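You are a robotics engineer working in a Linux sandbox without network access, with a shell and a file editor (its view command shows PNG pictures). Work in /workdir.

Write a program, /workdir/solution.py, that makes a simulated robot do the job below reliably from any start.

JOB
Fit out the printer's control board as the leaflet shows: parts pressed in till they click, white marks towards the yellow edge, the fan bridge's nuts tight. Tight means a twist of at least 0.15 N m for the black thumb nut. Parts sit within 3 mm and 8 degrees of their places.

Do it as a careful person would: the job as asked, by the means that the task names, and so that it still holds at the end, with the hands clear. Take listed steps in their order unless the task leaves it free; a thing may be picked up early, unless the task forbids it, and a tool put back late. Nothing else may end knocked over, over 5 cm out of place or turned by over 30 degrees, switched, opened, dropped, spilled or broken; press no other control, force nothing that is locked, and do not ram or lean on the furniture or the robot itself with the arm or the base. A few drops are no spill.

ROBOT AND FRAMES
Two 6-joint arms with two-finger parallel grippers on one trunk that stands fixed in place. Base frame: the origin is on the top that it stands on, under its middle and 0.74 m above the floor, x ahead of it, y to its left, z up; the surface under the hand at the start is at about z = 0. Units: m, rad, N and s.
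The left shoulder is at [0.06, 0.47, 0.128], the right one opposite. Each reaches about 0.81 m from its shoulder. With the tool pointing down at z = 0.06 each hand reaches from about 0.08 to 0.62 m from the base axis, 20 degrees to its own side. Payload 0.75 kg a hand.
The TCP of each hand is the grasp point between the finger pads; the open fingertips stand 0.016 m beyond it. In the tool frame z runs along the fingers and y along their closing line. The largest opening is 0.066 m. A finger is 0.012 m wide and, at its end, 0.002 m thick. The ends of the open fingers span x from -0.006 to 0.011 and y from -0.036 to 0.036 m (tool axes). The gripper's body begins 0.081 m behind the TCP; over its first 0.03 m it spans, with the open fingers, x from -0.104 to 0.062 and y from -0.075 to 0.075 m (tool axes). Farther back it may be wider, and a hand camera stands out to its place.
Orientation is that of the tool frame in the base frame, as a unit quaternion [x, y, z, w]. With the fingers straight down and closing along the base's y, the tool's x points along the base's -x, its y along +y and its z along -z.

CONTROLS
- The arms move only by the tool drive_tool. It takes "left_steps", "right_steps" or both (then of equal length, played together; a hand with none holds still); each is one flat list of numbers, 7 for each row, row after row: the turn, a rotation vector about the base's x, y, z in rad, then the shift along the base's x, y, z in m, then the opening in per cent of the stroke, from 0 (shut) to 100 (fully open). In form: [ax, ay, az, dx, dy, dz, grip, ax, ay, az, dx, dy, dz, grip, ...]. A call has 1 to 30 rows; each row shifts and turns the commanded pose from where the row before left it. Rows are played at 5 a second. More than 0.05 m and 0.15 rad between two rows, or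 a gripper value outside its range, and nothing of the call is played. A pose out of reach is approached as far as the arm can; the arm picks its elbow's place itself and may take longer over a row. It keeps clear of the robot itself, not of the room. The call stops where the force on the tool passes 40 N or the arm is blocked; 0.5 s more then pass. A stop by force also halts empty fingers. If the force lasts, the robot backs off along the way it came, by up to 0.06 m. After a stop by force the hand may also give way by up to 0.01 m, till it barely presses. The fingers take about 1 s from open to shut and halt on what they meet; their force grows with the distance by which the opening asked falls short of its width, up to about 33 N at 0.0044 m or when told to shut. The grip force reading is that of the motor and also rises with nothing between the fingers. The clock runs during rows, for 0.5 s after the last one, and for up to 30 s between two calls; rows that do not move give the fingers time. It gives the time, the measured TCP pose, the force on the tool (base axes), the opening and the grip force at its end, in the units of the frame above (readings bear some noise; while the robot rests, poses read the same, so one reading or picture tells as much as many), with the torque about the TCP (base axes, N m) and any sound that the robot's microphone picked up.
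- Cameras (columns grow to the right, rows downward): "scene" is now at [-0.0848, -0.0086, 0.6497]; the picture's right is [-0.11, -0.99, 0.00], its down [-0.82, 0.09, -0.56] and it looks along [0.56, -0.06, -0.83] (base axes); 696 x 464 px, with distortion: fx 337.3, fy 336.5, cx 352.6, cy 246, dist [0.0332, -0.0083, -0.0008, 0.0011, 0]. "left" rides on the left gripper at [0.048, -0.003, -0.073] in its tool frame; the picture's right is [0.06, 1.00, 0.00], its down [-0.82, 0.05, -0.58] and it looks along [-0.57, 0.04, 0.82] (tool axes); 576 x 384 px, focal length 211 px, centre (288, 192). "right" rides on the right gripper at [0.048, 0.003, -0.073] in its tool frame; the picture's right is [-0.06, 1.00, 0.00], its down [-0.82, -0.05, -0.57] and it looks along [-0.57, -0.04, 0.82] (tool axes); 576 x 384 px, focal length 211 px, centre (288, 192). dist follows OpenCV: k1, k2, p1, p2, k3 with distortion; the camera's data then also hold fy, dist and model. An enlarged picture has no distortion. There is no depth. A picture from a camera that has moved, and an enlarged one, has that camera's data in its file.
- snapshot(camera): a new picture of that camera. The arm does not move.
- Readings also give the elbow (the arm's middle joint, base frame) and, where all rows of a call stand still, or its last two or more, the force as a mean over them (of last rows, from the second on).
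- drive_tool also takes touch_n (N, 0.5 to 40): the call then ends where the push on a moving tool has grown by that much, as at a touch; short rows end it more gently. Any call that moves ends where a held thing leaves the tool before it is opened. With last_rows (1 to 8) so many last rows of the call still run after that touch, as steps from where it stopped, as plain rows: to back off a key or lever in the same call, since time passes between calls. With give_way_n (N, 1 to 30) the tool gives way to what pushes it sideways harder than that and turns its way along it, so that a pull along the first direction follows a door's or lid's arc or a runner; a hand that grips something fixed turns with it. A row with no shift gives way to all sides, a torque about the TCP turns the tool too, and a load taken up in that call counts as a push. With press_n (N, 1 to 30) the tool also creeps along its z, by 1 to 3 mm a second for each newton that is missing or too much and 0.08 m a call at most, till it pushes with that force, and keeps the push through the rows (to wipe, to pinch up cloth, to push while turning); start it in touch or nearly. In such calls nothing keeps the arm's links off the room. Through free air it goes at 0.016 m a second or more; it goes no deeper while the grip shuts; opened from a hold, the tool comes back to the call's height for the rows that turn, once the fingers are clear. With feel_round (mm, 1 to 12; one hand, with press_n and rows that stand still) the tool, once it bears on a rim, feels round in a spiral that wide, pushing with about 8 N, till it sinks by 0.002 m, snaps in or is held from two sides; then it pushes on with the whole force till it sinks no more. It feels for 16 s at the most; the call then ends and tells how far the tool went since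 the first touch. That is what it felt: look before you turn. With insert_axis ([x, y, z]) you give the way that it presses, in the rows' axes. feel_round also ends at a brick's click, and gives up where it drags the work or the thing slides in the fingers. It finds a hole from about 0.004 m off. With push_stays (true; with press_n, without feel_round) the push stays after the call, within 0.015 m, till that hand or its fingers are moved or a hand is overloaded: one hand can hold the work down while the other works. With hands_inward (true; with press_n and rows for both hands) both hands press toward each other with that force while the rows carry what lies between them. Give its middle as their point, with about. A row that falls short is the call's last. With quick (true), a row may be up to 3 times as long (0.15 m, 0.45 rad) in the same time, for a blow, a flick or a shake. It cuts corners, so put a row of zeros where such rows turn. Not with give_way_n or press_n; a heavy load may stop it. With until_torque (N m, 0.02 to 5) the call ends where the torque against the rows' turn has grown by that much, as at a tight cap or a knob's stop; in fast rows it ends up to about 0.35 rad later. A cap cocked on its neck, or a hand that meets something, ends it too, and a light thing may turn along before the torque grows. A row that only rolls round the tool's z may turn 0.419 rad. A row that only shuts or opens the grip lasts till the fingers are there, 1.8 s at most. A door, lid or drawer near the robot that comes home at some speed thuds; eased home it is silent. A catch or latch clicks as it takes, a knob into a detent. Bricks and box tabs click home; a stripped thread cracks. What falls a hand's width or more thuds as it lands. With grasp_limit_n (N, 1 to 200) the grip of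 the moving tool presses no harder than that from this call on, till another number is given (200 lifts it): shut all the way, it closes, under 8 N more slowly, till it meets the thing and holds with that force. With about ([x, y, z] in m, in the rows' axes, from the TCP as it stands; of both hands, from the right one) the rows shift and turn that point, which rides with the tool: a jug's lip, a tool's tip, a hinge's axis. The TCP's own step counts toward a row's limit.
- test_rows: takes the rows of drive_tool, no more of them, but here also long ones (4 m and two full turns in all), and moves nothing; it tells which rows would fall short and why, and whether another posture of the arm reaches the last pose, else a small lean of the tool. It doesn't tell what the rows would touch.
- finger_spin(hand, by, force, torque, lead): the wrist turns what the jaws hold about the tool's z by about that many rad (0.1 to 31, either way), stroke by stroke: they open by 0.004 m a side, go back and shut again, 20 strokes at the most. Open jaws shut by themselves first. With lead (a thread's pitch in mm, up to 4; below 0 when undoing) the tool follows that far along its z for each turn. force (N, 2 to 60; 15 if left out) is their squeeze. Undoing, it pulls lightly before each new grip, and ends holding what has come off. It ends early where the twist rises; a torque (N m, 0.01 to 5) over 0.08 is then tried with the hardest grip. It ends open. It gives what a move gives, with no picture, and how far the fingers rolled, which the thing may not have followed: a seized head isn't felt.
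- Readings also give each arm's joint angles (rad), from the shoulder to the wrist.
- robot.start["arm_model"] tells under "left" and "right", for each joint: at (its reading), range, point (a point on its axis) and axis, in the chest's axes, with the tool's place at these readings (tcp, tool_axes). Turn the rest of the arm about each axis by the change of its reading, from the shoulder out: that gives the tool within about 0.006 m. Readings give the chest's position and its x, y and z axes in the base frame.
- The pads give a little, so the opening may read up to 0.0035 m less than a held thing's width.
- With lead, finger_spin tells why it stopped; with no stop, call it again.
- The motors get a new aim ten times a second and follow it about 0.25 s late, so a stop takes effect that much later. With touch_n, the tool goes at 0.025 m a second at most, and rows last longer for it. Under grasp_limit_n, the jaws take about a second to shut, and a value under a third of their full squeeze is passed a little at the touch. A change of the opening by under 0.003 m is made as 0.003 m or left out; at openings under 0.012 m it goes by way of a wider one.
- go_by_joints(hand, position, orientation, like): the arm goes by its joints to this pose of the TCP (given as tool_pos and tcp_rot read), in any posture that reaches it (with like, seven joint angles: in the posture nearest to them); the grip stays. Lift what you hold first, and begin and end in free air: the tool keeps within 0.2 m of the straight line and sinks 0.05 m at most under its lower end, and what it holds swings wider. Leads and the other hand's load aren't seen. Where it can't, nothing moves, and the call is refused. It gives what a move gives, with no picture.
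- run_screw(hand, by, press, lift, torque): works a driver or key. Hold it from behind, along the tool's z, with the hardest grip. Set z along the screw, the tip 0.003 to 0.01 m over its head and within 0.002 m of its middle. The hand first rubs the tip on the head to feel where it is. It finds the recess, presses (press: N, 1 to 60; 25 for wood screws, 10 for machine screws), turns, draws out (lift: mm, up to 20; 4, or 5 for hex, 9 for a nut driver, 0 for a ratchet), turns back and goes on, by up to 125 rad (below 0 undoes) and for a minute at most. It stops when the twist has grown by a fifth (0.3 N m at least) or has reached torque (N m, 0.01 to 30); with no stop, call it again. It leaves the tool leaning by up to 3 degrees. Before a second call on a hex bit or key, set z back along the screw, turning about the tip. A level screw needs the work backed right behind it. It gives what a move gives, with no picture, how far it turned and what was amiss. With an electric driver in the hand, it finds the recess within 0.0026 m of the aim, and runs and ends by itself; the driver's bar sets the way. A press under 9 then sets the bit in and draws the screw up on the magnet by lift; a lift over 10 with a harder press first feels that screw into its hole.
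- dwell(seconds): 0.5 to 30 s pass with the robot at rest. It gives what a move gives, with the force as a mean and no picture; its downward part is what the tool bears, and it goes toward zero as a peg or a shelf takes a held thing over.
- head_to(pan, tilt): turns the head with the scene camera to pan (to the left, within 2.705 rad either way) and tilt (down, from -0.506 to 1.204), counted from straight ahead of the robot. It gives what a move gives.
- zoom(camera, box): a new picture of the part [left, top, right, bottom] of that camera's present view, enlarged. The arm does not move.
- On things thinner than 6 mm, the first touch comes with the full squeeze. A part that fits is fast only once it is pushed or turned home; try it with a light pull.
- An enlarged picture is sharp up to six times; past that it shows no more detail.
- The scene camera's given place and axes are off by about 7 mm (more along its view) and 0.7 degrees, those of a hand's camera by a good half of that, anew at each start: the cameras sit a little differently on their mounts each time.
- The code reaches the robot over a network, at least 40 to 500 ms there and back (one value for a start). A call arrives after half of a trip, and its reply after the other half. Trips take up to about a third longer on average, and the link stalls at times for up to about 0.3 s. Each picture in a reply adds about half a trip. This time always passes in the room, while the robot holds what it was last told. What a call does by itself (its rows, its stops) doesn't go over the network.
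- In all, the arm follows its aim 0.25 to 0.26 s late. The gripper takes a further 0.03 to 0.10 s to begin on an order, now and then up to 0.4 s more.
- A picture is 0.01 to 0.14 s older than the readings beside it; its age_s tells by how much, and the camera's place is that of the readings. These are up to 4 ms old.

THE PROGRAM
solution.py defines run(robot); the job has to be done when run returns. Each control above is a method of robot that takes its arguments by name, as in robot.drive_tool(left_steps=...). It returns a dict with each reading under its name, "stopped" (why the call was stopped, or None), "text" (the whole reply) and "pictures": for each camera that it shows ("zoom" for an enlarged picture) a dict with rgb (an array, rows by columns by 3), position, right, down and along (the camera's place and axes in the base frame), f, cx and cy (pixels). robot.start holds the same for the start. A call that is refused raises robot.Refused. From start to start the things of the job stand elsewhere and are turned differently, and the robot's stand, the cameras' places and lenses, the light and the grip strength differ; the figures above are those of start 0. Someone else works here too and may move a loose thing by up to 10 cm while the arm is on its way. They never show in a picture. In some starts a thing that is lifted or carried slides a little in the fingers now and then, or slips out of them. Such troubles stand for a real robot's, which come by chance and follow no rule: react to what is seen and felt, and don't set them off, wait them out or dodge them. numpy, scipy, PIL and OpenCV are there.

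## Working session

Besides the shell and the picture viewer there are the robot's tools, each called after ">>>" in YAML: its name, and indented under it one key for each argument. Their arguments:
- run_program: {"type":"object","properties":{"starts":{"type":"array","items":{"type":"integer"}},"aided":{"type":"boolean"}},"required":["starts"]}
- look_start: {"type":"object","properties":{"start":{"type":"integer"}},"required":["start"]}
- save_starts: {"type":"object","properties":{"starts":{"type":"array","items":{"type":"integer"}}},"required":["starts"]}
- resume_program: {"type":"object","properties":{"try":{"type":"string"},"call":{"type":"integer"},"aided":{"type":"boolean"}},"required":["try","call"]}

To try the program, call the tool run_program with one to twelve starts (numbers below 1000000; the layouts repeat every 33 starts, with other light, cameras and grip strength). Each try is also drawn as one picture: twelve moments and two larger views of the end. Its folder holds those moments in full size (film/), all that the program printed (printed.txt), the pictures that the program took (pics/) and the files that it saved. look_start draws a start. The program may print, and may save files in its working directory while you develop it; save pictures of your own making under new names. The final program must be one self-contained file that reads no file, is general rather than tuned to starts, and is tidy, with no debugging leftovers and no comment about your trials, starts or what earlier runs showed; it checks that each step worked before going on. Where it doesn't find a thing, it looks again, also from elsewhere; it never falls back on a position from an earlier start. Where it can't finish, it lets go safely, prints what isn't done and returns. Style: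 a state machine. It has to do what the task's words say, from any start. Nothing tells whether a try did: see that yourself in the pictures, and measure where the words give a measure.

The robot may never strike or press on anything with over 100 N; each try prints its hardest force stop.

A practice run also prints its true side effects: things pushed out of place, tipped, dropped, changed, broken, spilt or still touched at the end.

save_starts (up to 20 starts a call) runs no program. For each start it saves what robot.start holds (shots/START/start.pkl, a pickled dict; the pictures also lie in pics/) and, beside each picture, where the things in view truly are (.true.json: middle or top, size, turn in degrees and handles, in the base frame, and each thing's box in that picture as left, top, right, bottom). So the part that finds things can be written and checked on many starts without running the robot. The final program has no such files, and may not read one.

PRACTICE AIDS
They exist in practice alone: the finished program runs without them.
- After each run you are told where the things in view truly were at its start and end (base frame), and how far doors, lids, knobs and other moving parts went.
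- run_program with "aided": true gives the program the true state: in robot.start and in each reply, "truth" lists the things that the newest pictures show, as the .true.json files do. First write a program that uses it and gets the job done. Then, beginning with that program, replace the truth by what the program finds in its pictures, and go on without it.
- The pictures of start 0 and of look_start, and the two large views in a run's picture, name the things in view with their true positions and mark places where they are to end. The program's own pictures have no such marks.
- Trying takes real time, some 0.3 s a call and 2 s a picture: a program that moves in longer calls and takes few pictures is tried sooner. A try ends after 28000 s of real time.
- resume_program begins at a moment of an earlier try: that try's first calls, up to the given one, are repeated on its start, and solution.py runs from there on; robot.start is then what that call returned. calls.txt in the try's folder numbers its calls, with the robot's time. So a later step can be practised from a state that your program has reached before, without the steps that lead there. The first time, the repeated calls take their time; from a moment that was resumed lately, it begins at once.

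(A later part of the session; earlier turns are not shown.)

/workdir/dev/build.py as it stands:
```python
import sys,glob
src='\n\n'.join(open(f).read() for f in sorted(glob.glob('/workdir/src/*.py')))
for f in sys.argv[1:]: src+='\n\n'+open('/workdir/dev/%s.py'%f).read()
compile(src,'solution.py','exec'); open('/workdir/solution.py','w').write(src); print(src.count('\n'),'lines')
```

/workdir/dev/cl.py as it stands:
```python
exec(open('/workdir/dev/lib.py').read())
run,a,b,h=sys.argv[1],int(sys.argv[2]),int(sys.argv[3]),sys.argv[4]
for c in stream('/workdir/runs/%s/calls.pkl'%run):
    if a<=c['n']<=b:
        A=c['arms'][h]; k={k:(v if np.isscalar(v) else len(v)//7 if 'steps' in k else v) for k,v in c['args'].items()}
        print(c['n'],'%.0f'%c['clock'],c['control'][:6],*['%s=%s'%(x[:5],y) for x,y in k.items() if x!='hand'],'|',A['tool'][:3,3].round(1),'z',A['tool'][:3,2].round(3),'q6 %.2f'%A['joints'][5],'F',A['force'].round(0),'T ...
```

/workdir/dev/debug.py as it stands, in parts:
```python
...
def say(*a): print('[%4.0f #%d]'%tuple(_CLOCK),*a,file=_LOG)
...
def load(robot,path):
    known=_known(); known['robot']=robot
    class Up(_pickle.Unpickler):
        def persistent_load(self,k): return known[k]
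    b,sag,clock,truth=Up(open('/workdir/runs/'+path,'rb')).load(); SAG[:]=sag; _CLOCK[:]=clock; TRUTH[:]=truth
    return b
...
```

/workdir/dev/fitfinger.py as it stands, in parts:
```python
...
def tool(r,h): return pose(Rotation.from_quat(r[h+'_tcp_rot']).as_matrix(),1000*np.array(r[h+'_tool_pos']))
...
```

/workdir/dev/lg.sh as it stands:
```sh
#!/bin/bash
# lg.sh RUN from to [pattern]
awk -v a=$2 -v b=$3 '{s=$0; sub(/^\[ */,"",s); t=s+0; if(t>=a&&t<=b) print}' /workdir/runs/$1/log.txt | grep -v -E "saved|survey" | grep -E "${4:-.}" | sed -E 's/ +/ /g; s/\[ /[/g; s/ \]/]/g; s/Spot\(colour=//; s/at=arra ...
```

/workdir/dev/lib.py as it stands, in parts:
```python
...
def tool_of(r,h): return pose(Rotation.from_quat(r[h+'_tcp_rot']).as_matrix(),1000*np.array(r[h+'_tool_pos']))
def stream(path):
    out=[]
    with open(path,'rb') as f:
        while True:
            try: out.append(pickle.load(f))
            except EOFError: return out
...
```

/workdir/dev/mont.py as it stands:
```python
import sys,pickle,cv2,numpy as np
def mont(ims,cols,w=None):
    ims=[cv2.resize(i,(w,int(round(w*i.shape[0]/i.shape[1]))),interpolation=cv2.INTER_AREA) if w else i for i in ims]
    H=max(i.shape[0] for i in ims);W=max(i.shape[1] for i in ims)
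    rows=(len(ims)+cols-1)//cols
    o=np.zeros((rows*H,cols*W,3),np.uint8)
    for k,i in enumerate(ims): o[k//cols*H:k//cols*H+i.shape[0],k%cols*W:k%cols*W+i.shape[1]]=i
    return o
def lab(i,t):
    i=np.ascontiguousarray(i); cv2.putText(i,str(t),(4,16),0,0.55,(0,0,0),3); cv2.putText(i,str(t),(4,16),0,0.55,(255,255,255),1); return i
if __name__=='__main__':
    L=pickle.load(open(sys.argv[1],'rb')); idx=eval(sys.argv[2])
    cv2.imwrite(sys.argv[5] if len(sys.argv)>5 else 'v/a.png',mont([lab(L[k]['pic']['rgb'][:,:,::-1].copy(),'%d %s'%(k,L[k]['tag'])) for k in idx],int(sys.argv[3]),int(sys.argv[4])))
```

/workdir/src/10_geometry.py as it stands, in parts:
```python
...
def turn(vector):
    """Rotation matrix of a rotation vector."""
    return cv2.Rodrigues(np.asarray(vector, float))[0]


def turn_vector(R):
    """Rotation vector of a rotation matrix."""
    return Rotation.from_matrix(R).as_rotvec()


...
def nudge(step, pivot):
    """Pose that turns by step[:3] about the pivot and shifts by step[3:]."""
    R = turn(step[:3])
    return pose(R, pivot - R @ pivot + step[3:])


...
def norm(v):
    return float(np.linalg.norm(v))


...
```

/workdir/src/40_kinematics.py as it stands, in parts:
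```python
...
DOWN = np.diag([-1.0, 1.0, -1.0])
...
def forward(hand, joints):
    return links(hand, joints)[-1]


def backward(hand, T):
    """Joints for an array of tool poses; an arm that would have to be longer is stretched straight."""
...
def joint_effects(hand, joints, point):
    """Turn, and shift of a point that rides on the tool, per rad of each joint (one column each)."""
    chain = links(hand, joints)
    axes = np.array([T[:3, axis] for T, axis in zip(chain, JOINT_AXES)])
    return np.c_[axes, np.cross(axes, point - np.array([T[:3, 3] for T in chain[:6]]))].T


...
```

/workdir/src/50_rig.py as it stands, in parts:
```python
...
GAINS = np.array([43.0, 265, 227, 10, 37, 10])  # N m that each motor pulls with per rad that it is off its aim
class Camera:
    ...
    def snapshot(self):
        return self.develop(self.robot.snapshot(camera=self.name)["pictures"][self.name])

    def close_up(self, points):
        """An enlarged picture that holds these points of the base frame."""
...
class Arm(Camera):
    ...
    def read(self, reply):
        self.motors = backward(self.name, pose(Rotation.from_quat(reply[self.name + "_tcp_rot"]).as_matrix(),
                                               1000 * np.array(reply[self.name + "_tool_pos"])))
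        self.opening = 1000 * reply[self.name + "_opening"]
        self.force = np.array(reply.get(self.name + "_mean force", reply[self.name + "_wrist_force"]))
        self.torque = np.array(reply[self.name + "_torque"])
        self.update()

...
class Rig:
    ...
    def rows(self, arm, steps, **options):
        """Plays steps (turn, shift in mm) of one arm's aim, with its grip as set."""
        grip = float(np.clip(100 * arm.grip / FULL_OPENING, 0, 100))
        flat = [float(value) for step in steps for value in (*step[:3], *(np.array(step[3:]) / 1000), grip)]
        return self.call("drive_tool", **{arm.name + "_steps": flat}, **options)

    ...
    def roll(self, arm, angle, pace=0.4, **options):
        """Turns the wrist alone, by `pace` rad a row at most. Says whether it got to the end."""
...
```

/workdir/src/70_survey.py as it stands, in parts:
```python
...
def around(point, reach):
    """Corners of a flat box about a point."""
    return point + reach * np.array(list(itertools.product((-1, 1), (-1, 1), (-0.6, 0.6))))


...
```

```bash
cd /workdir && W=200 dev/lg.sh 029_start1 0 500; cat runs/029_start1/printed.txt
```

```text
[292 #145] start tcp [5.35 -2.21 24.21] z [0.16 0.45 -57.29] q6 1.38 aim 1.38 F [0.32 0.32 9.72] T -0.03 open 22.7
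[292 #145] hold [[-0.8 0.6 0.01 6.41]
 [0.6 0.8 0. 0.01]
 [-0.01 0.01 -1. 17.02]
 [0. 0. 0. 1.]]
[292 #146] watch right thumb nut OK e 0.56 c 0.96 seen 190 sure 151 turned 0.0 side 0.0 depth -0.0 (raw -0.1 0.0deg) sd 0.9
[292 #146] sight e 0.87 seen 134 board off [0.03 0.03 0.73] [0.35 1.35 0.15] => turn [-0.09 -0.65 -0.49] end [-0.13 0.44 6.95]
[292 #146] sight tcp [5.35 -2.21 24.21] z [0.16 0.45 -57.29] q6 1.38 aim 1.38 F [0.32 0.32 9.72] T -0.03 open 22.7
[294 #147] stroke 0 True tcp [-1.49 -3.84 23.88] z [-0.63 -2.01 -57.26] q6 2.70 aim 2.69 F [-8.1 -8.3 11.] T 0.06 open 22.7
[294 #148] watch right thumb nut OK e 0.55 c 1.00 seen 189 sure 151 turned 0.4 side 0.2 depth -0.1 (raw +0.1 0.6deg) sd 0.9
[294 #148] sight e 0.85 seen 461 board off [0.06 -0.09 0.8] [0.39 1.37 -0.15] => turn [-2.54 -0.66 -74.93] end [0.2 0.17 6.82]
[296 #150] grip right 30.0 -> 29.7
[296 #150] open tcp [-1.8 -3.76 24.23] z [0.1 -3.64 -57.18] q6 2.72 aim 2.70 F [-1.29 -1.54 -1.53] T -0.01 open 29.7
[299 #151] back tcp [-2.11 -1.75 26.25] z [-1.24 -4.44 -57.11] q6 -2.70 aim -2.72 F [1.4 1.7 1.7] T 0.02 open 29.7
[299 #152] watch right thumb nut OK e 0.45 c 0.99 seen 206 sure 151 turned 6.9 side 3.0 depth 0.4 (raw -0.1 0.1deg) sd 1.2
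[299 #152] nut [1.83 1.21 -78.79] [0.59 0.51 8.1]
[302 #154] settled True [-0.26 -0.17 0.11 0.43 0.02 -0.86]
[302 #154] settled tcp [-1.71 0.17 29.76] z [-0.26 -0.36 -57.29] q6 -2.72 aim -2.72 F [4.6 5.1 0.5] T 0.00 open 29.7
[302 #155] grip right 0.0 -> 22.3
[302 #155] shut tcp [-2. 0.29 29.87] z [-0.35 0.09 -57.29] q6 -2.72 aim -2.72 F [4.26 4.64 0.47] T 0.05 open 22.3
[304 #156] push 3 F [1.9 2.1 11.] turn [1.63 1.45 -79.56] end [-2.22 -1.13 7.56] open 22.3
[308 #157] stroke 1 True tcp [-1.41 0.06 28.1] z [-1.96 0.47 -57.26] q6 2.68 aim 2.70 F [1.8 2.5 10.3] T 0.01 open 22.3
[308 #158] watch right thumb nut BAD e 0.40 c 0.97 seen 194 sure 151 turned 0.7 side 0.5 depth -0.1 (raw -0.1 0.7deg) sd 1.6
[308 #159] watch right thumb nut OK e 0.47 c 0.99 seen 199 sure 151 turned 4.6 side 0.4 depth 0.0 (raw -0.0 0.0deg) sd 1.7
[308 #159] sight e 0.81 seen 405 board off [-0. -0.15 0.01] [-1.85 0.05 0.14] => turn [-1.33 0.41 -31.45] end [-0.02 -0.02 6.17]
[310 #161] grip right 30.0 -> 30.2
[310 #161] open tcp [-2.52 -0.57 28.59] z [-2.91 1.22 -57.21] q6 2.66 aim 2.68 F [-1.63 -1.76 -2.21] T 0.00 open 30.2
[314 #162] back tcp [-1.84 0.81 24.11] z [-2.09 0.02 -57.26] q6 -2.67 aim -2.68 F [4.7 4. 0.4] T -0.02 open 30.2
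[314 #163] watch right thumb nut OK e 0.50 c 0.97 seen 196 sure 151 turned 1.5 side 0.1 depth -0.1 (raw +0.0 0.2deg) sd 0.7
[314 #163] nut [0.09 0.44 -30.53] [0.4 0.08 6.66]
[317 #166] settled True [0.27 0.06 0.15 0.54 0.15 0.13]
[317 #166] settled tcp [-1.78 0.12 27.54] z [-0.02 0.21 -57.3] q6 -2.66 aim -2.66 F [-1.5 -2.1 -0.4] T -0.01 open 30.2
[318 #167] grip right 0.0 -> 22.3
[318 #167] shut tcp [-1.78 -0.09 27.54] z [-0.01 0.1 -57.3] q6 -2.66 aim -2.66 F [-0.94 -0.81 -0.21] T -0.03 open 22.3
[319 #168] push 3 F [4.8 4.4 8.9] turn [0.1 0.63 -30.38] end [-0.08 0.14 6.42] open 22.3
[323 #169] stroke 2 True tcp [-1.78 0.65 26.35] z [-1.32 0.35 -57.28] q6 2.68 aim 2.70 F [3.9 3.4 6.6] T -0.01 open 22.3
[323 #170] watch right thumb nut OK e 0.49 c 0.99 seen 186 sure 151 turned 0.6 side 0.4 depth 0.0 (raw -0.0 0.2deg) sd 1.2
[323 #170] sight e 0.86 seen 384 board off [-0.06 -0.06 0.02] [-2.41 -0.08 -0.14] => turn [0.36 1. 23.32] end [-0.01 0.52 5.76]
[325 #172] grip right 30.0 -> 30.2
[325 #172] open tcp [-2.6 -0.9 26.53] z [-2.28 0.52 -57.25] q6 2.67 aim 2.68 F [-1.54 -1.24 -2.19] T -0.03 open 30.2
[329 #173] back tcp [-2.82 1.42 22.19] z [-1.85 -0.06 -57.27] q6 -2.68 aim -2.69 F [4.3 5.5 0.2] T 0.02 open 30.2
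[329 #174] watch right thumb nut OK e 0.44 c 0.98 seen 206 sure 151 turned 1.0 side 0.3 depth 0.5 (raw +0.1 0.1deg) sd 0.6
[329 #174] nut [0.72 0.62 24.16] [-1.83 0.06 4.33]
[332 #177] settled True [-0.15 -0.16 -0.2 -0.33 0.41 0.31]
[332 #177] settled tcp [-1.59 -0.87 26.16] z [-0.29 -0.28 -57.29] q6 -2.68 aim -2.68 F [-3.1 -2.9 -1.1] T 0.06 open 30.2
[333 #178] grip right 0.0 -> 22.5
[333 #178] shut tcp [-1.6 -0.3 26.25] z [-0.25 -0.51 -57.29] q6 -2.67 aim -2.68 F [-3.04 -3.39 -0.14] T 0.02 open 22.5
[334 #179] push 3 F [-0.1 -0.6 4.4] turn [0.74 0.86 23.74] end [-0.9 -0.43 5.49] open 22.5
[338 #180] stroke 3 True tcp [-2.01 0.95 24.3] z [-1.93 -0.38 -57.26] q6 2.68 aim 2.70 F [3. 3.8 9.2] T 0.00 open 22.4
[338 #181] watch right thumb nut OK e 0.46 c 0.99 seen 202 sure 151 turned 1.3 side 0.5 depth -0.0 (raw -0.1 0.6deg) sd 1.2
[338 #181] sight e 0.84 seen 373 board off [-0.04 -0.12 -0.22] [-3.03 -0.58 -0.02] => turn [1.21 1.86 77.41] end [-0.57 -0.31 3.82]
[341 #183] grip right 30.0 -> 30.5
[341 #183] open tcp [-2.13 0.91 24.69] z [-3.01 0.15 -57.22] q6 2.68 aim 2.68 F [-0.91 -0.64 -1.45] T 0.00 open 30.5
[344 #184] back tcp [-1.35 2.5 20.2] z [-2.19 -0.82 -57.25] q6 -2.68 aim -2.69 F [4. 3.4 0.3] T 0.01 open 30.5
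[344 #185] watch right thumb nut OK e 0.51 c 0.99 seen 195 sure 151 turned 2.7 side 0.1 depth -0.1 (raw -0.2 0.4deg) sd 0.6
[344 #185] nut [1.25 1.27 79.57] [-0.4 -0.12 4.19]
[347 #188] settled True [-0.1 -0.1 -0.06 -0.5 0.15 -0.22]
[347 #188] settled tcp [-3.67 -0.97 25.35] z [-0.06 -0.25 -57.3] q6 -2.67 aim -2.68 F [4.4 5.1 0.3] T 0.02 open 30.5
[349 #189] grip right 0.0 -> 22.8
[349 #189] shut tcp [-4.26 -1.05 25.06] z [-0.12 0.1 -57.3] q6 -2.68 aim -2.68 F [4.38 5.07 0.13] T 0.03 open 22.8
[350 #190] push 3 F [1.3 1.6 6.1] turn [1.37 1.35 79.55] end [-0.52 -0.36 4.03] open 22.8
[354 #191] stroke 4 True tcp [-3.78 -2.67 23.59] z [-1.82 0.28 -57.27] q6 2.68 aim 2.70 F [2.4 1.5 11.2] T -0.01 open 23.0
[354 #192] watch right thumb nut OK e 0.47 c 0.99 seen 192 sure 151 turned 1.3 side 0.2 depth -0.0 (raw -0.1 0.6deg) sd 1.2
[354 #192] sight e 0.81 seen 339 board off [-0.26 -0.08 -0.55] [-3.67 -1.34 -0.23] => turn [1.25 1.97 132.17] end [-0.51 -0.75 2.98]
[356 #194] grip right 30.0 -> 30.0
[356 #194] open tcp [-4.9 -4.02 24.09] z [-2.85 0.55 -57.22] q6 2.67 aim 2.68 F [-1.03 -0.71 -2.45] T -0.01 open 30.0
[359 #195] back tcp [-3.11 -3.39 18.7] z [-2.16 -0.22 -57.25] q6 -2.69 aim -2.69 F [3.7 5.7 0.8] T -0.01 open 30.0
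[359 #196] watch right thumb nut OK e 0.46 c 0.97 seen 200 sure 151 turned 1.3 side 0.3 depth -0.3 (raw +0.3 0.2deg) sd 0.6
[359 #196] nut [1.03 0.01 131.84] [-0.44 -0.8 4.43]
[364 #200] settled True [0.18 0.02 0.14 -0.19 0.35 0.11]
[364 #200] settled tcp [-4.69 -1.64 24.5] z [-0.63 -0.34 -57.29] q6 -2.67 aim -2.67 F [-3.1 -2.4 -0.7] T -0.02 open 30.0
[364 #201] grip right 0.0 -> 22.8
[364 #201] shut tcp [-4.29 -2.14 24.51] z [-0.73 -0.47 -57.29] q6 -2.67 aim -2.67 F [-1.78 -2.05 2.57] T -0.01 open 22.8
[365 #202] push 3 F [3.5 4.2 8.9] turn [1.67 0.66 131.64] end [-1.6 -0.88 3.73] open 22.8
[370 #203] stroke 5 True tcp [-4.2 -1.51 22.72] z [-2.12 -0.51 -57.25] q6 2.68 aim 2.70 F [3.6 4.5 10.4] T 0.02 open 23.0
[370 #204] watch right thumb nut OK e 0.44 c 0.99 seen 199 sure 151 turned 1.1 side 0.4 depth -0.0 (raw -0.1 0.4deg) sd 1.2
[370 #204] sight e 0.73 seen 359 board off [-0.4 0.05 -0.94] [-4.76 -1.83 -0.39] => turn [-2.53 -0.95 -174.86] end [-0.56 -0.82 2.43]
[372 #206] grip right 30.0 -> 30.0
[372 #206] open tcp [-5.21 -2.47 23.2] z [-2.92 -0.37 -57.22] q6 2.67 aim 2.68 F [-1.59 -1.2 -2.01] T 0.01 open 30.0
[375 #207] back tcp [-4.34 -1.43 17.86] z [-2.73 -1.02 -57.22] q6 -2.68 aim -2.69 F [3.6 3.7 0.7] T -0.02 open 30.0
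[375 #208] watch right thumb nut OK e 0.56 c 0.99 seen 199 sure 151 turned 11.4 side 0.1 depth -0.0 (raw -0.4 1.2deg) sd 0.7
[375 #208] nut [1.54 0.19 173.68] [-0.66 -1.01 3.03]
[378 #211] settled True [-0.05 -0.23 0.4 -0.41 -0.16 -0.44]
[378 #211] settled tcp [-4.79 -1.14 23.71] z [-0.71 -0.59 -57.29] q6 -2.66 aim -2.67 F [-3.8 -2.9 -0.7] T 0.02 open 30.0
[379 #212] grip right 0.0 -> 22.4
[379 #212] shut tcp [-4.09 -1.95 23.59] z [-0.58 -0.69 -57.29] q6 -2.66 aim -2.67 F [-2.83 -3.53 -0.27] T 0.02 open 22.4
[380 #213] push 3 F [-0.4 -0.4 5.9] turn [2.41 0.22 173.87] end [-0.54 -0.56 2.56] open 22.3
[384 #214] stroke 6 True tcp [-4.28 -1.39 21.71] z [-2. -0.28 -57.26] q6 2.68 aim 2.70 F [3. 3.1 9.8] T -0.03 open 22.3
[384 #215] watch right thumb nut OK e 0.46 c 0.97 seen 204 sure 151 turned 1.0 side 0.7 depth -0.0 (raw -0.2 0.4deg) sd 1.3
[384 #215] sight e 0.72 seen 349 board off [-0.38 0.07 -0.78] [-4.82 -1.76 -0.34] => turn [-2.3 0.21 -133.49] end [-0.76 -1.14 1.1]
[387 #217] grip right 30.0 -> 30.2
[387 #217] open tcp [-5.1 -1.83 22.29] z [-2.91 0.21 -57.22] q6 2.67 aim 2.68 F [-2.17 -2.29 -2.61] T -0.02 open 30.2
[390 #218] back tcp [-4.31 0.08 17.02] z [-2.24 -0.48 -57.25] q6 -2.69 aim -2.69 F [3.8 4.5 -0.4] T 0.02 open 30.2
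[390 #219] watch right thumb nut OK e 0.57 c 0.99 seen 198 sure 151 turned 4.9 side 0.3 depth -0.4 (raw +0.1 0.2deg) sd 0.7
[390 #219] nut [-1.62 -0.04 -138.22] [-0.77 -1.12 2.2]
[392 #221] settled True [0.35 0.03 0.37 -0.14 0.22 -0.31]
[392 #221] settled tcp [-4.57 -1.51 22.69] z [-0.55 -0.09 -57.29] q6 -2.67 aim -2.67 F [3.8 5.1 1.1] T -0.02 open 30.2
[393 #222] grip right 0.0 -> 22.3
[393 #222] shut tcp [-4.27 -2.01 22.89] z [-0.55 -0.09 -57.29] q6 -2.67 aim -2.67 F [4.23 4.04 0.11] T 0.04 open 22.3
[394 #223] push 3 F [2.2 1.8 7.9] turn [-1.99 0.04 -138.4] end [-0.6 -0.9 1.59] open 22.3
[397 #224] reply drive_tool stopped in row 10 (right hand): the torque grew by the amount asked; the commanded pose is now the measured one stopped in row 10 (right hand): the torque grew by the amoun
[397 #224] stroke 7 False tcp [-5.25 -2.89 22.21] z [-1.75 -2.91 -57.2] q6 -0.27 aim -0.27 F [0.2 1.1 2.2] T -0.17 open 22.3
[398 #225] more tcp [-5.24 -2.89 22.2] z [-1.65 -2.85 -57.2] q6 -0.28 aim -0.26 F [-2.8 -2.6 0.6] T -0.02 open 22.3
[398 #226] more tcp [-5.24 -2.89 22.2] z [-1.65 -2.85 -57.2] q6 -0.28 aim -0.24 F [-0.5 -1.2 -0.2] T 0.10 open 22.3
[399 #227] more tcp [-5.24 -2.89 22.2] z [-1.65 -2.85 -57.2] q6 -0.28 aim -0.23 F [-1.7 -1.6 -0.1] T 0.15 open 22.3
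[400 #228] more tcp [-5.24 -2.81 22.19] z [-1.49 -3.15 -57.19] q6 -0.26 aim -0.21 F [-0.5 -0.1 3.7] T 0.20 open 22.3
[400 #229] watch right thumb nut OK e 0.51 c 0.97 seen 184 sure 151 turned 1.2 side 0.8 depth -0.1 (raw -0.4 0.3deg) sd 1.3
[400 #229] sight e 0.49 seen 381 board off [-0.52 1.38 -0.53] [-7.71 -1.94 -0.31] => turn [-0.7 -0.31 84.39] end [2.77 -0.39 1.38]
```

```bash
cd /workdir && cat > dev/aim.py <<'EOF'
exec(open('/workdir/dev/lib.py').read())
run,a,b,h=sys.argv[1],int(sys.argv[2]),int(sys.argv[3]),sys.argv[4]
cmd=None
for c in stream('/workdir/runs/%s/calls.pkl'%run):
    if a<=c['n']<=b:
        A=c['arms'][h]; q=A['motors']; T=forward(h,q); E=joint_effects(h,q,T[:3,3])
        tau=-(E[3:].T@A['force']/1000+E[:3].T@A['torque']); est=q+tau/GAINS
        st=np.reshape(c['args'].get(h+'_steps',[0]*7),(-1,7))
        if cmd is None or c['stopped']: cmd=forward(h,est if cmd is None else q)
        else:
            for r in st: cmd=nudge(np.r_[r[:3],1000*r[3:6]],cmd[:3,3])@cmd
        print(c['n'],len(st),'roll %.1f'%st[:,2].sum(),'tcp',T[:3,3].round(1),'cmd-q',((backward(h,cmd)-q)*1000).round(0),'tau/K',(tau/GAINS*1000).round(0),'o %.0f'%A['opening'])
EOF
python3 dev/aim.py 029_start1 167 203 right
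```

```text
167 1 roll 0.0 tcp [ 379.9 -143.7  126.2] cmd-q [-0.  0. -1. -8. -3. -3.] tau/K [-0.  0. -1. -8. -3. -3.] o 22
168 2 roll -0.0 tcp [ 379.9 -143.8  126.1] cmd-q [  0.   5.  12. -12.  -3.  -1.] tau/K [ 4. 15. 18. 16. 31. -1.] o 22
169 18 roll -5.4 tcp [ 379.9 -143.   124.9] cmd-q [  1.  -9.  29. -16. -23.   9.] tau/K [ 5. 12. 15.  2. 29. -1.] o 22
171 2 roll 0.0 tcp [ 379.3 -143.7  125.1] cmd-q [ -1. -14.   8.  -7. -15.  -2.] tau/K [-10.  -9.  -7.  15.   5.  -1.] o 22
172 1 roll 0.0 tcp [ 379.1 -144.6  125. ] cmd-q [  1. -14.   8.  -9. -19.   3.] tau/K [-2. -3. -5. -3. -8. -3.] o 30
173 14 roll 5.4 tcp [ 378.9 -142.3  120.7] cmd-q [ -2. -22.   6. -11.  -8.  -5.] tau/K [ -8.   0.   8. -12.  34.   2.] o 30
175 2 roll -0.0 tcp [ 380.2 -145.3  125.2] cmd-q [  3. -22.   7. -10.  -9.   4.] tau/K [ -7.   0.   8. -14.  33.  -1.] o 30
176 2 roll -0.0 tcp [ 379.6 -143.6  124.6] cmd-q [ 3.  4. -8. -9. -4.  6.] tau/K [  6.  -2.  -7.  11. -28.  -1.] o 30
177 2 roll -0.0 tcp [ 380.1 -144.5  124.8] cmd-q [  3.   3.  -7. -14.  -2.   9.] tau/K [ -3.  -2.  -6.  -7. -21.   6.] o 30
178 1 roll 0.0 tcp [ 380.1 -143.9  124.9] cmd-q [  1.  -0.  -2. -10.  -6.   0.] tau/K [  2.   0.  -5.  -1. -20.   1.] o 22
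179 2 roll -0.0 tcp [ 380.1 -144.   124.8] cmd-q [  1.   6.   7. -11.  -5.   3.] tau/K [ 3.  8.  5. -7. -0.  4.] o 22
180 18 roll -5.4 tcp [ 379.7 -142.7  122.8] cmd-q [  1. -12.  28. -17. -29.  10.] tau/K [ -5.  15.  16. -18.  20.   0.] o 22
182 2 roll 0.0 tcp [ 379.8 -142.8  122.9] cmd-q [ -1. -15.   7.  -5. -16.  -4.] tau/K [  2. -12. -11.  47.  -2.  -1.] o 22
183 1 roll 0.0 tcp [ 379.6 -142.8  123.1] cmd-q [  2. -15.   7. -13. -17.   1.] tau/K [-2. -3. -4. -3. -9. -0.] o 30
184 14 roll 5.4 tcp [ 380.4 -141.2  118.7] cmd-q [ -1. -24.   6.  -8.  -8.  -4.] tau/K [ 5.  0.  6. 11. 25.  1.] o 30
186 2 roll -0.0 tcp [ 379.7 -143.8  124.5] cmd-q [  5. -23.   8. -14.  -8.   1.] tau/K [ 2. -1.  6.  5. 28.  0.] o 30
187 2 roll 0.0 tcp [ 378.2 -143.4  124.1] cmd-q [  2. -25.  13. -12. -11.  -3.] tau/K [ 6. -0.  5.  7. 26. -2.] o 30
188 2 roll -0.0 tcp [ 378.  -144.6  124. ] cmd-q [ -3. -25.  13.  -7. -14.  -3.] tau/K [-5.  0.  8. -2. 35.  2.] o 30
189 1 roll 0.0 tcp [ 377.4 -144.7  123.7] cmd-q [ -2. -21.   6. -12.  -7.   1.] tau/K [-5. -0.  7. -1. 32.  3.] o 23
190 2 roll 0.0 tcp [ 377.5 -144.8  123.6] cmd-q [ -1.   3.  16. -12.  -9.   0.] tau/K [-3. 10. 10.  0. 10.  3.] o 23
191 18 roll -5.4 tcp [ 377.9 -146.4  122.1] cmd-q [  5. -10.  30. -17. -32.  10.] tau/K [ 7. 18. 17.  6.  9. -1.] o 23
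193 2 roll 0.0 tcp [ 377.  -147.   122.5] cmd-q [ -3. -14.  10.  -6. -20.  -5.] tau/K [-5.  0. -1. 25. -0.  0.] o 23
194 1 roll 0.0 tcp [ 376.8 -147.8  122.5] cmd-q [ -1. -14.  10.  -9. -24.  -3.] tau/K [-2. -4. -4. -1. -3. -1.] o 30
195 14 roll 5.4 tcp [ 378.6 -147.2  117.2] cmd-q [  0. -24.   7.  -8. -10.  -2.] tau/K [-14.   1.   8. -27.  32.  -1.] o 30
197 2 roll -0.0 tcp [ 377.7 -145.5  122. ] cmd-q [  3. -26.   5. -13. -11.   5.] tau/K [-2. -2.  3. -7. 19.  0.] o 30
198 2 roll -0.0 tcp [ 376.  -143.9  123.7] cmd-q [  2. -24.   1. -12.  -4.   5.] tau/K [ 6. -4. -0. 15. 13.  3.] o 30
199 2 roll -0.0 tcp [ 378.  -146.   123.7] cmd-q [ -2.   1.   2. -12.  -6.  -1.] tau/K [-3.  1. -1. -6. -7.  1.] o 30
200 2 roll 0.0 tcp [ 377.  -145.3  123.1] cmd-q [-0.  3. -2. -8. -7. -1.] tau/K [ -5.  -1.  -5.  -7. -20.  -2.] o 30
201 1 roll 0.0 tcp [ 377.4 -145.8  123.1] cmd-q [  1.   1.   0.  -8. -11.  -2.] tau/K [  2.   4.  -1.  15. -19.  -1.] o 23
202 2 roll -0.0 tcp [ 377.4 -145.8  123. ] cmd-q [  0.   6.  12. -12.  -4.   1.] tau/K [-4. 15. 17. -7. 25. -1.] o 23
203 18 roll -5.4 tcp [ 377.5 -145.2  121.2] cmd-q [  1. -12.  34. -17. -30.  12.] tau/K [ -6.  17.  19. -14.  25.   2.] o 23
```

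```bash
cd /workdir && cat > /tmp/a.py <<'EOF'
exec(open('/workdir/dev/lib.py').read())
for s in range(5):
  run='028_start%d'%s; C=stream('/workdir/runs/%s/calls.pkl'%run); st0=pickle.load(open('/workdir/shots/%d/start.pkl'%s,'rb'))
  for h in ('left','right'):
    T0=tool_of(st0,h); R=T0[:3,:3].copy(); out=[]; 
    for c in C:
        if c['control']!='drive_tool': break
        q=c['arms'][h]['motors']; T=forward(h,q)
        if c['stopped']: break
        if h+'_steps' not in c['args']: continue
        for r in np.reshape(c['args'][h+'_steps'],(-1,7)): R=turn(r[:3])@R
        out.append(turn_vector(T[:3,:3].T@R))
    out=np.array(out)*1000
    print(run,h,len(out),'start vs DOWN',(1000*turn_vector(T0[:3,:3].T@DOWN)).round(0),'cmd-meas in tool: mean',out.mean(0).round(0),'sd',out.std(0).round(0),'first',out[:8].mean(0).round(0),'last',out[-15:].mean(0).round(0))
EOF
python3 /tmp/a.py
```

```text
028_start0 left 17 start vs DOWN [  6. -10.  -4.] cmd-meas in tool: mean [-10.   7.   2.] sd [15. 13.  9.] first [-1. 11.  2.] last [-9.  7.  1.]
028_start0 right 10 start vs DOWN [-14. -10.   6.] cmd-meas in tool: mean [18.  7. -3.] sd [ 9. 18.  8.] first [15. 11. -3.] last [18.  7. -3.]
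028_start1 left 39 start vs DOWN [ 12. -10.  -4.] cmd-meas in tool: mean [ -63.  118. -253.] sd [ 39. 106. 235.] first [-19.  11.   0.] last [-100.  213. -471.]
028_start1 right 26 start vs DOWN [-14. -10.   4.] cmd-meas in tool: mean [23. -0.  0.] sd [10. 18.  6.] first [22.  8. -1.] last [24. -3.  1.]
028_start2 left 56 start vs DOWN [ 8. -8. -2.] cmd-meas in tool: mean [-9.  6.  1.] sd [18. 16.  8.] first [-12.   6.   4.] last [ 4. 12. -1.]
028_start2 right 27 start vs DOWN [  0. -14.   4.] cmd-meas in tool: mean [-12.  18. -12.] sd [19. 16. 10.] first [-4. 15. -4.] last [-21.  24. -18.]
028_start3 left 19 start vs DOWN [12. -8. -4.] cmd-meas in tool: mean [-14.   0.   1.] sd [11.  8.  8.] first [-9.  4.  4.] last [-12.  -0.  -0.]
028_start3 right 248 start vs DOWN [-12. -10.   6.] cmd-meas in tool: mean [  17.  -14. -141.] sd [10. 19. 51.] first [20.  8. -2.] last [  -3.    2. -156.]
028_start4 left 83 start vs DOWN [  8. -12.  -6.] cmd-meas in tool: mean [-19.   7.   3.] sd [16. 23.  6.] first [-21.   6.   2.] last [-26.  16.   2.]
028_start4 right 65 start vs DOWN [-12. -10.   6.] cmd-meas in tool: mean [22.  6. -0.] sd [10. 17.  7.] first [23.  7. -1.] last [26. 11.  2.]
```

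```bash
cd /workdir && cat > /tmp/a.py <<'EOF'
exec(open('/workdir/dev/lib.py').read())
for s,h in ((1,'left'),(3,'right'),(2,'right')):
    run='028_start%d'%s; C=stream('/workdir/runs/%s/calls.pkl'%run)
    R=DOWN.copy(); last=np.zeros(3)
    for c in C:
        if c['control']!='drive_tool': break
        q=c['arms'][h]['motors']; T=forward(h,q)
        if h+'_steps' not in c['args']: continue
        st=np.reshape(c['args'][h+'_steps'],(-1,7))
        for r in st: R=turn(r[:3])@R
        if c['stopped']: R=T[:3,:3]
        d=1000*turn_vector(T[:3,:3].T@R)
        if norm(d-last)>70: print(run,c['n'],len(st),'clock %.0f'%c['clock'],d.round(0),q.round(2),c['stopped'], 'max row',np.linalg.norm(st[:,:3],axis=1).max().round(3))
        last=d
        if c['clock']>600: break
EOF
python3 /tmp/a.py; grep -h " reply" runs/028_start*/log.txt | sed -E 's/.*reply//' | cut -c1-150 | sed -E 's/[0-9]+/N/g' | sort | uniq -c | sort -rn | head -20
```

```text
028_start1 61 28 clock 104 [ -76.  195. -479.] [-0.88  0.87  0.29  0.03  1.83 -1.97] None max row 0.129
028_start3 101 30 clock 183 [  -1.  -26. -152.] [ 1.07  0.93  0.32  0.16  1.6  -0.33] None max row 0.131
028_start2 96 30 clock 164 [-44. -10.   4.] [ 0.72  0.46  1.24 -0.52  1.17  1.42] None max row 0.133
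      5  finger_spin the jaws are shut, and hold nothing fingers rolled: N.N | strokes: N | stopped: the jaws are shut, and hold nothing
      3  finger_spin the grip shut on nothing fingers rolled: N.N | strokes: N | stopped: the grip shut on nothing
      3  drive_tool None heard: snap
      2  drive_tool stopped in row N (left hand): the held thing left the tool; the commanded pose is now the measured one stopped in row N (left hand): the h
      2  drive_tool None right hand out of reach, approached as far as the arm can: row N (row N: the arm is stretched; short by N.N m and N.N rad)
      1  finger_spin None fingers rolled: N.N | strokes: N
      1  drive_tool None left hand out of reach, approached as far as the arm can: row N (row N: the arm is stretched; short by N.N m and N.N rad)
```

```bash
cd /workdir && cat > dev/x9.py <<'EOF'
def run(robot):
    job=load(robot,'028_start1/state_tighten2.pkl'); rig,part,bench=job.rig,job.part,job.bench; arm=part.holder
    def show(tag):
        say(tag,'tcp',arm.tool[:3,3],'q6 %.3f aim %.3f'%(arm.motors[5],arm.aim[5]),'F',arm.force,'T %.2f'%arm.torque[2],'open %.1f'%arm.opening)
    def truth():
        arm.close_up(around(arm.tool[:3,3],60)); r=robot.snapshot(camera=arm.name)
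        say([t for t in r.get('truth',[]) if 'nut' in str(t)])
    rig.rows(arm,[np.zeros(6)]); arm.aim=arm.motors.copy(); show('start'); truth()
    rig.roll(arm,1.2,0.3); show('fast')
    for k in range(22):
        rig.roll(arm,0.08 if arm.torque[2]<0.08 else 0.03); show('  more')
        if arm.torque[2]>0.6: break
    for k in range(14):
        if arm.torque[2]>0.6: break
        rig.roll(arm,0.04); show('  more')
    truth()
    for k in range(4):
        rig.roll(arm,-0.04); show('  back')
EOF
python3 dev/build.py debug x9; grep -n "^22[2-5]\|^ *7[0-9] " runs/029_start1/calls.txt | head -20; tail -3 runs/029_start1/calls.txt
```

```text
2799 lines
70:70 113.7 s drive_tool
71:71 114.6 s drive_tool
72:72 115.6 s drive_tool
73:73 117.4 s drive_tool
74:74 118.6 s drive_tool
75:75 119.7 s drive_tool
76:76 119.8 s zoom
77:77 121.0 s drive_tool
78:78 122.0 s drive_tool
79:79 123.8 s drive_tool
222:222 393.2 s drive_tool
223:223 394.2 s drive_tool
224:224 396.7 s drive_tool
225:225 397.5 s drive_tool
227 399.0 s drive_tool
228 399.8 s drive_tool
229 399.8 s zoom
```

>>> resume_program:
  try: "029_start1"
  call: 223
  aided: true

```text
start 1: the program ran to its end; ended at 428 s after 46 calls; force stops 0; side effects: cb nut0 is still touched; picture: runs/030_start1/film.png
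truly, at the start (base frame, m): fan bridge middle [0.453, 0.27, 0.016], turned 110.0 degrees; blue driver module middle [0.374, 0.331, 0.008], turned -167.0 degrees; blue driver module middle [0.283, 0.372, 0.012], turned 160.0 degrees; gold driver module middle [0.34, 0.174, 0.016], turned 57.0 degrees; gold driver module middle [0.32, 0.125, 0.016], turned 7.0 degrees; red driver module middle [0.36, 0.1, 0.02], turned -90.0 degrees; processor module middle [0.314, 0.24, 0.015], turned 77.0 degrees; wireless module middle [0.3, 0.175, 0.015], turned -90.0 degrees; plug-in relay middle [0.103, 0.311, 0.008], turned 54.0 degrees; plug-in relay middle [0.216, 0.197, 0.016], turned -122.0 degrees; red fuse middle [0.31, -0.229, 0.011], turned 153.0 degrees; blue fuse middle [0.203, -0.21, 0.011], turned 173.0 degrees; yellow fuse middle [0.343, -0.182, 0.011], turned -26.0 degrees; green terminal block middle [0.365, -0.353, 0.015], turned -115.0 degrees; green terminal block middle [0.064, -0.33, 0.007], turned 179.0 degrees; orange terminal block middle [0.144, -0.23, 0.007], turned 180.0 degrees
truly, at the end (base frame, m): fan bridge middle [0.378, -0.052, 0.103], turned -91.0 degrees; blue driver module middle [0.374, 0.331, 0.008], turned -167.0 degrees; blue driver module middle [0.283, 0.372, 0.012], turned 160.0 degrees; gold driver module middle [0.34, 0.174, 0.016], turned 57.0 degrees; gold driver module middle [0.32, 0.125, 0.016], turned 7.0 degrees; red driver module middle [0.36, 0.1, 0.02], turned -90.0 degrees; processor module middle [0.314, 0.24, 0.015], turned 77.0 degrees; wireless module middle [0.3, 0.175, 0.015], turned -90.0 degrees; plug-in relay middle [0.103, 0.311, 0.008], turned 54.0 degrees; plug-in relay middle [0.216, 0.197, 0.016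], turned -123.0 degrees; red fuse middle [0.31, -0.229, 0.011], turned 152.0 degrees; blue fuse middle [0.203, -0.21, 0.011], turned 174.0 degrees; yellow fuse middle [0.342, -0.182, 0.011], turned -26.0 degrees; green terminal block middle [0.364, -0.353, 0.015], turned -115.0 degrees; green terminal block middle [0.064, -0.33, 0.007], turned 179.0 degrees; orange terminal block middle [0.144, -0.23, 0.007], turned 180.0 degrees
```

```bash
cd /workdir && W=900 dev/lg.sh 030_start1 0 500 | sed -E 's/^\[[0-9]+ //' | cut -c1-700
```

```text
#145] start tcp [373.44 -145.97 125.78] q6 -2.671 aim -2.671 F [2.46 2.61 8.88] T -0.04 open 22.3
#146] []
#147] fast tcp [373.18 -146.78 125.34] q6 -1.484 aim -1.471 F [0.4 -1. 2.1] T 0.03 open 22.3
#148] more tcp [373.08 -146.87 125.25] q6 -1.398 aim -1.391 F [-1.4 -2.1 2.6] T 0.02 open 22.3
#149] more tcp [372.99 -146.88 125.24] q6 -1.316 aim -1.311 F [-0.3 0.3 2.8] T 0.03 open 22.3
#150] more tcp [372.99 -146.87 125.25] q6 -1.246 aim -1.231 F [-1.1 -0.9 3.8] T 0.00 open 22.3
#151] more tcp [372.9 -146.97 125.23] q6 -1.159 aim -1.151 F [-1.3 -1.9 1.6] T 0.04 open 22.3
#152] more tcp [372.9 -146.96 125.24] q6 -1.082 aim -1.071 F [-0.7 -0.8 4.1] T 0.00 open 22.3
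#153] more tcp [372.81 -146.96 125.13] q6 -1.005 aim -0.991 F [0.2 0.8 6.5] T 0.05 open 22.3
#154] more tcp [372.71 -146.96 125.14] q6 -0.924 aim -0.911 F [-2.1 -1.5 4.4] T 0.03 open 22.3
#155] more tcp [372.71 -146.95 125.14] q6 -0.848 aim -0.831 F [0.6 1.2 8.2] T 0.03 open 22.3
#156] more tcp [372.82 -146.76 125.53] q6 -0.762 aim -0.751 F [-1. -0.9 4.6] T 0.08 open 22.3
#157] more tcp [372.82 -146.75 125.43] q6 -0.733 aim -0.721 F [-0.5 -1.8 4.3] T 0.10 open 22.3
#158] more tcp [372.72 -146.76 125.53] q6 -0.704 aim -0.691 F [-1. -1.4 2.8] T 0.07 open 22.3
#159] more tcp [372.72 -146.75 125.43] q6 -0.630 aim -0.611 F [1.2 0.7 7.5] T 0.07 open 22.3
#160] more tcp [372.63 -146.75 125.43] q6 -0.550 aim -0.531 F [0.5 -0.2 8.9] T 0.07 open 22.3
#161] more tcp [372.54 -146.76 125.33] q6 -0.470 aim -0.451 F [1.3 0.3 11.3] T 0.12 open 22.3
#162] more tcp [372.54 -146.65 125.43] q6 -0.451 aim -0.421 F [2.3 1.6 7.1] T 0.13 open 22.3
#163] more tcp [372.54 -146.76 125.42] q6 -0.418 aim -0.391 F [-2. -3.8 5.] T 0.18 open 22.3
#164] more tcp [372.54 -146.67 125.32] q6 -0.389 aim -0.361 F [0.6 0. 5.1] T 0.14 open 22.3
#165] more tcp [372.45 -146.66 125.32] q6 -0.358 aim -0.331 F [0.5 -0.5 4.8] T 0.18 open 22.3
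#166] more tcp [372.44 -146.66 125.33] q6 -0.334 aim -0.301 F [-0.1 0.6 6.5] T 0.23 open 22.3
#167] more tcp [372.45 -146.56 125.21] q6 -0.304 aim -0.271 F [2.4 1.9 10.6] T 0.19 open 22.3
#168] more tcp [372.46 -146.56 125.21] q6 -0.280 aim -0.241 F [2.3 1.2 6.6] T 0.22 open 22.3
#169] more tcp [372.46 -146.56 125.22] q6 -0.253 aim -0.211 F [1.3 0.4 6.] T 0.24 open 22.3
#170] more tcp [372.35 -146.66 125.23] q6 -0.212 aim -0.171 F [-1.3 -1.4 2.8] T 0.32 open 22.3
#171] more tcp [372.36 -146.56 125.22] q6 -0.181 aim -0.131 F [0.6 0. 5.5] T 0.30 open 22.3
#172] more tcp [372.36 -146.56 125.23] q6 -0.141 aim -0.091 F [0.8 -1.6 4.8] T 0.31 open 22.3
#173] more tcp [372.36 -146.56 125.12] q6 -0.102 aim -0.051 F [1.2 0.6 4.3] T 0.36 open 22.3
#174] more tcp [372.17 -146.76 125.03] q6 -0.066 aim -0.011 F [1.2 1.2 6.6] T 0.40 open 22.3
#175] more tcp [372.27 -146.67 124.91] q6 -0.020 aim 0.029 F [1.6 1. 9.3] T 0.35 open 22.3
#176] more tcp [372.27 -146.67 124.91] q6 0.012 aim 0.069 F [2.6 1. 6.4] T 0.41 open 22.3
#177] more tcp [372.17 -146.67 124.92] q6 0.051 aim 0.109 F [1.4 1.1 6.5] T 0.43 open 22.3
#178] more tcp [372.18 -146.67 124.82] q6 0.088 aim 0.149 F [-1.3 -1.7 5.4] T 0.45 open 22.3
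#179] more tcp [372.08 -146.68 124.82] q6 0.122 aim 0.189 F [0.1 0.2 7.1] T 0.51 open 22.3
#180] more tcp [371.78 -146.88 124.82] q6 0.169 aim 0.229 F [-1. -2.4 7.1] T 0.49 open 22.4
#181] more tcp [371.48 -146.88 124.83] q6 0.209 aim 0.269 F [-1.4 -3. 6.7] T 0.45 open 22.5
#182] more tcp [371.17 -146.97 124.84] q6 0.249 aim 0.309 F [-2.4 -3.8 5.4] T 0.46 open 22.5
#183] more tcp [370.77 -147.19 124.74] q6 0.296 aim 0.349 F [-3.8 -2.6 8.7] T 0.41 open 22.5
#184] []
#185] back tcp [370.77 -147.19 124.74] q6 0.301 aim 0.309 F [-3.6 -4. 3.7] T 0.04 open 22.5
#186] back tcp [370.68 -147.19 124.64] q6 0.291 aim 0.269 F [-2.3 -2.5 8.4] T -0.17 open 22.5
#187] back tcp [370.58 -147.38 124.64] q6 0.260 aim 0.229 F [-0.3 -0.5 8.1] T -0.30 open 22.5
#188] back tcp [370.78 -147.48 124.54] q6 0.218 aim 0.189 F [-1.9 -2. 6.4] T -0.29 open 22.4
```

```bash
cd /workdir && W=190 dev/lg.sh 028_start0 95 200 | head -70; python3 dev/cl.py 028_start0 56 72 left
```

```text
[99 #51] bridge 'black', ([393.95, 217.26, 10.]), area=1679.0) e 0.15 c 0.87 [array([391.61, 245.36, 14.69])]
[99 #51] STATE begin_part fan bridge cpu 7
[99 #51] STATE find fan bridge cpu 7
[99 #51] STATE pick fan bridge cpu 7
[99 #51] first grasp left z [0. -0. -1.] y [1. 0. 0.] tip [0. -0. 1.] w 46.0 c 1.23 lean 0 slant 0
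[105 #54] watch left fan bridge OK e 0.85 c 0.99 seen 810 sure 0 turned 0.2 side 0.4 depth -0.3 (raw -0.0 0.0deg) sd 0.9
[105 #54] afloat 0.7 -> 0.4
[105 #54] settled True [-0.46 0.16 0.08 0.69 -0.31 -2.76]
[110 #57] settled True [0.32 0.02 -0.11 -0.43 -0.24 0.79]
[112 #58] grip left 0.0 -> 45.1
[113 #59] reply drive_tool stopped in row 7 (left hand): the held thing left the tool; the commanded pose is now the measured one stopped in row 7 (left hand): the held thing left the tool; 
[113 #59] TROUBLE the arm met something
[113 #59] STATE recover fan bridge cpu 7
[116 #61] STATE inspect fan bridge cpu 7
[116 #61] TROUBLE the fan bridge has slipped out
[116 #61] STATE recover fan bridge cpu 7
[118 #63] STATE find fan bridge cpu 7
[120 #65] look around [390.15 246.24 10.]
[124 #67] bridge 'black', ([391.11, 275.12, 10.]), area=1444.0) e 0.30 c 0.96 [array([389.3 , 245.97, 15.82])]
[124 #67] STATE pick fan bridge cpu 8
[124 #67] first grasp left z [0. -0. -1.] y [1. 0. 0.] tip [0. -3.2 1.] w 46.0 c 1.29 lean 2 slant 0
[130 #70] watch left fan bridge OK e 0.86 c 0.98 seen 809 sure 0 turned 0.9 side 0.7 depth 0.5 (raw +0.1 0.1deg) sd 0.9
[130 #70] afloat 0.7 -> 0.4
[131 #71] settled True [0.32 0.07 0.11 -0.86 -0.41 0.27]
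[134 #73] settled True [0.14 -0.24 0.11 0.03 -0.55 0.1]
[136 #74] grip left 0.0 -> 45.1
[138 #75] STATE inspect fan bridge cpu 9
[138 #76] watch left fan bridge OK e 0.80 c 0.98 seen 658 sure 0 turned 0.7 side 0.3 depth 0.0 (raw +0.3 0.0deg) sd 0.9
[138 #76] next grasp None | held z [-0.01 -0. -1.] y [1. 0. -0.01] tip [-0.11 -3.46 1.06] w 46.3 c 0.00
[138 #76] STATE lay_bridge fan bridge cpu 9
[150 #80] watch left fan bridge OK e 0.79 c 0.97 seen 741 sure 0 turned 0.2 side 0.0 depth 0.0 (raw +0.1 0.1deg) sd 0.9
[150 #80] sight e 0.80 seen 826 board off [0.28 -0.46 -0.08] [-0.19 0.02 0.01] => turn [0.03 -0.36 -0.09] end [-0.06 -2.23 20.52]
[153 #82] reply drive_tool stopped in row 2 (left hand): the held thing left the tool; the commanded pose is now the measured one stopped in row 2 (left hand): the held thing left the tool; 
[153 #82] TROUBLE the arm met something
[153 #82] STATE recover fan bridge cpu 9
[158 #85] STATE inspect fan bridge cpu 9
[158 #85] TROUBLE the fan bridge has slipped out
[158 #85] STATE give_up fan bridge cpu 9
[158 #85] STATE finish fan bridge cpu 9
56 108 drive_ left_=2 | [392.5 241.8  23.7] z [-0.01 -0.   -1.  ] q6 0.98 F [-4.  2. -1.] T 0.04 o 55.1 
57 110 drive_ left_=2 | [391.6 241.3  24. ] z [-0.01 -0.   -1.  ] q6 0.98 F [ 4. -2. -2.] T 0.02 o 55.1 
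58 112 drive_ left_=1 | [390.3 241.7  24.3] z [-0.02 -0.01 -1.  ] q6 0.99 F [ 4. -3. -1.] T -0.07 o 45.1 
59 113 drive_ left_=7 | [390.3 242.5  64.5] z [-0.02 -0.   -1.  ] q6 0.99 F [ 0. -1. -3.] T -0.03 o 10.0 stopped in row 7 (left hand): 
60 115 drive_ left_=2 | [390.3 242.6  64.7] z [-0.02 -0.   -1.  ] q6 0.99 F [-0. -0. -0.] T -0.01 o 0.0 
61 116 drive_ right=2 | [390.3 242.6  64.7] z [-0.02 -0.   -1.  ] q6 0.99 F [ 0. -1.  1.] T 0.00 o 0.0 
62 117 drive_ left_=2 | [390.3 242.6  64.6] z [-0.02 -0.   -1.  ] q6 0.99 F [ 1. -1.  0.] T 0.00 o 0.0 
63 118 drive_ right=2 | [390.3 242.6  64.6] z [-0.02 -0.   -1.  ] q6 0.98 F [ 0. -0.  1.] T 0.01 o 0.0 
64 120 drive_ left_=7 | [384.6 273.1 164.3] z [ 0.04 -0.18 -0.98] q6 0.78 F [ 3. -2. -0.] T 0.06 o 66.0 
66 124 drive_ left_=7 | [417.1 305.8 159.5] z [-0.14 -0.22 -0.96] q6 0.53 F [-3.  0. -1.] T 0.04 o 66.0 
68 128 drive_ left_=10 | [388.3 239.7  87.5] z [-0.04 -0.   -1.  ] q6 0.99 F [ 0. -1.  2.] T 0.01 o 55.1 
69 130 drive_ left_=5 | [390.9 240.8  42.2] z [-0.02 -0.01 -1.  ] q6 1.00 F [-0. -0.  2.] T -0.03 o 55.1 
71 131 drive_ left_=2 | [388.7 238.9  39.6] z [-0.02 -0.   -1.  ] q6 0.98 F [ 1. -0.  1.] T 0.01 o 55.1 
72 133 drive_ left_=4 | [388.7 241.2  25.2] z [-0.01 -0.   -1.  ] q6 0.97 F [-0. -0.  1.] T 0.02 o 55.1 
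```

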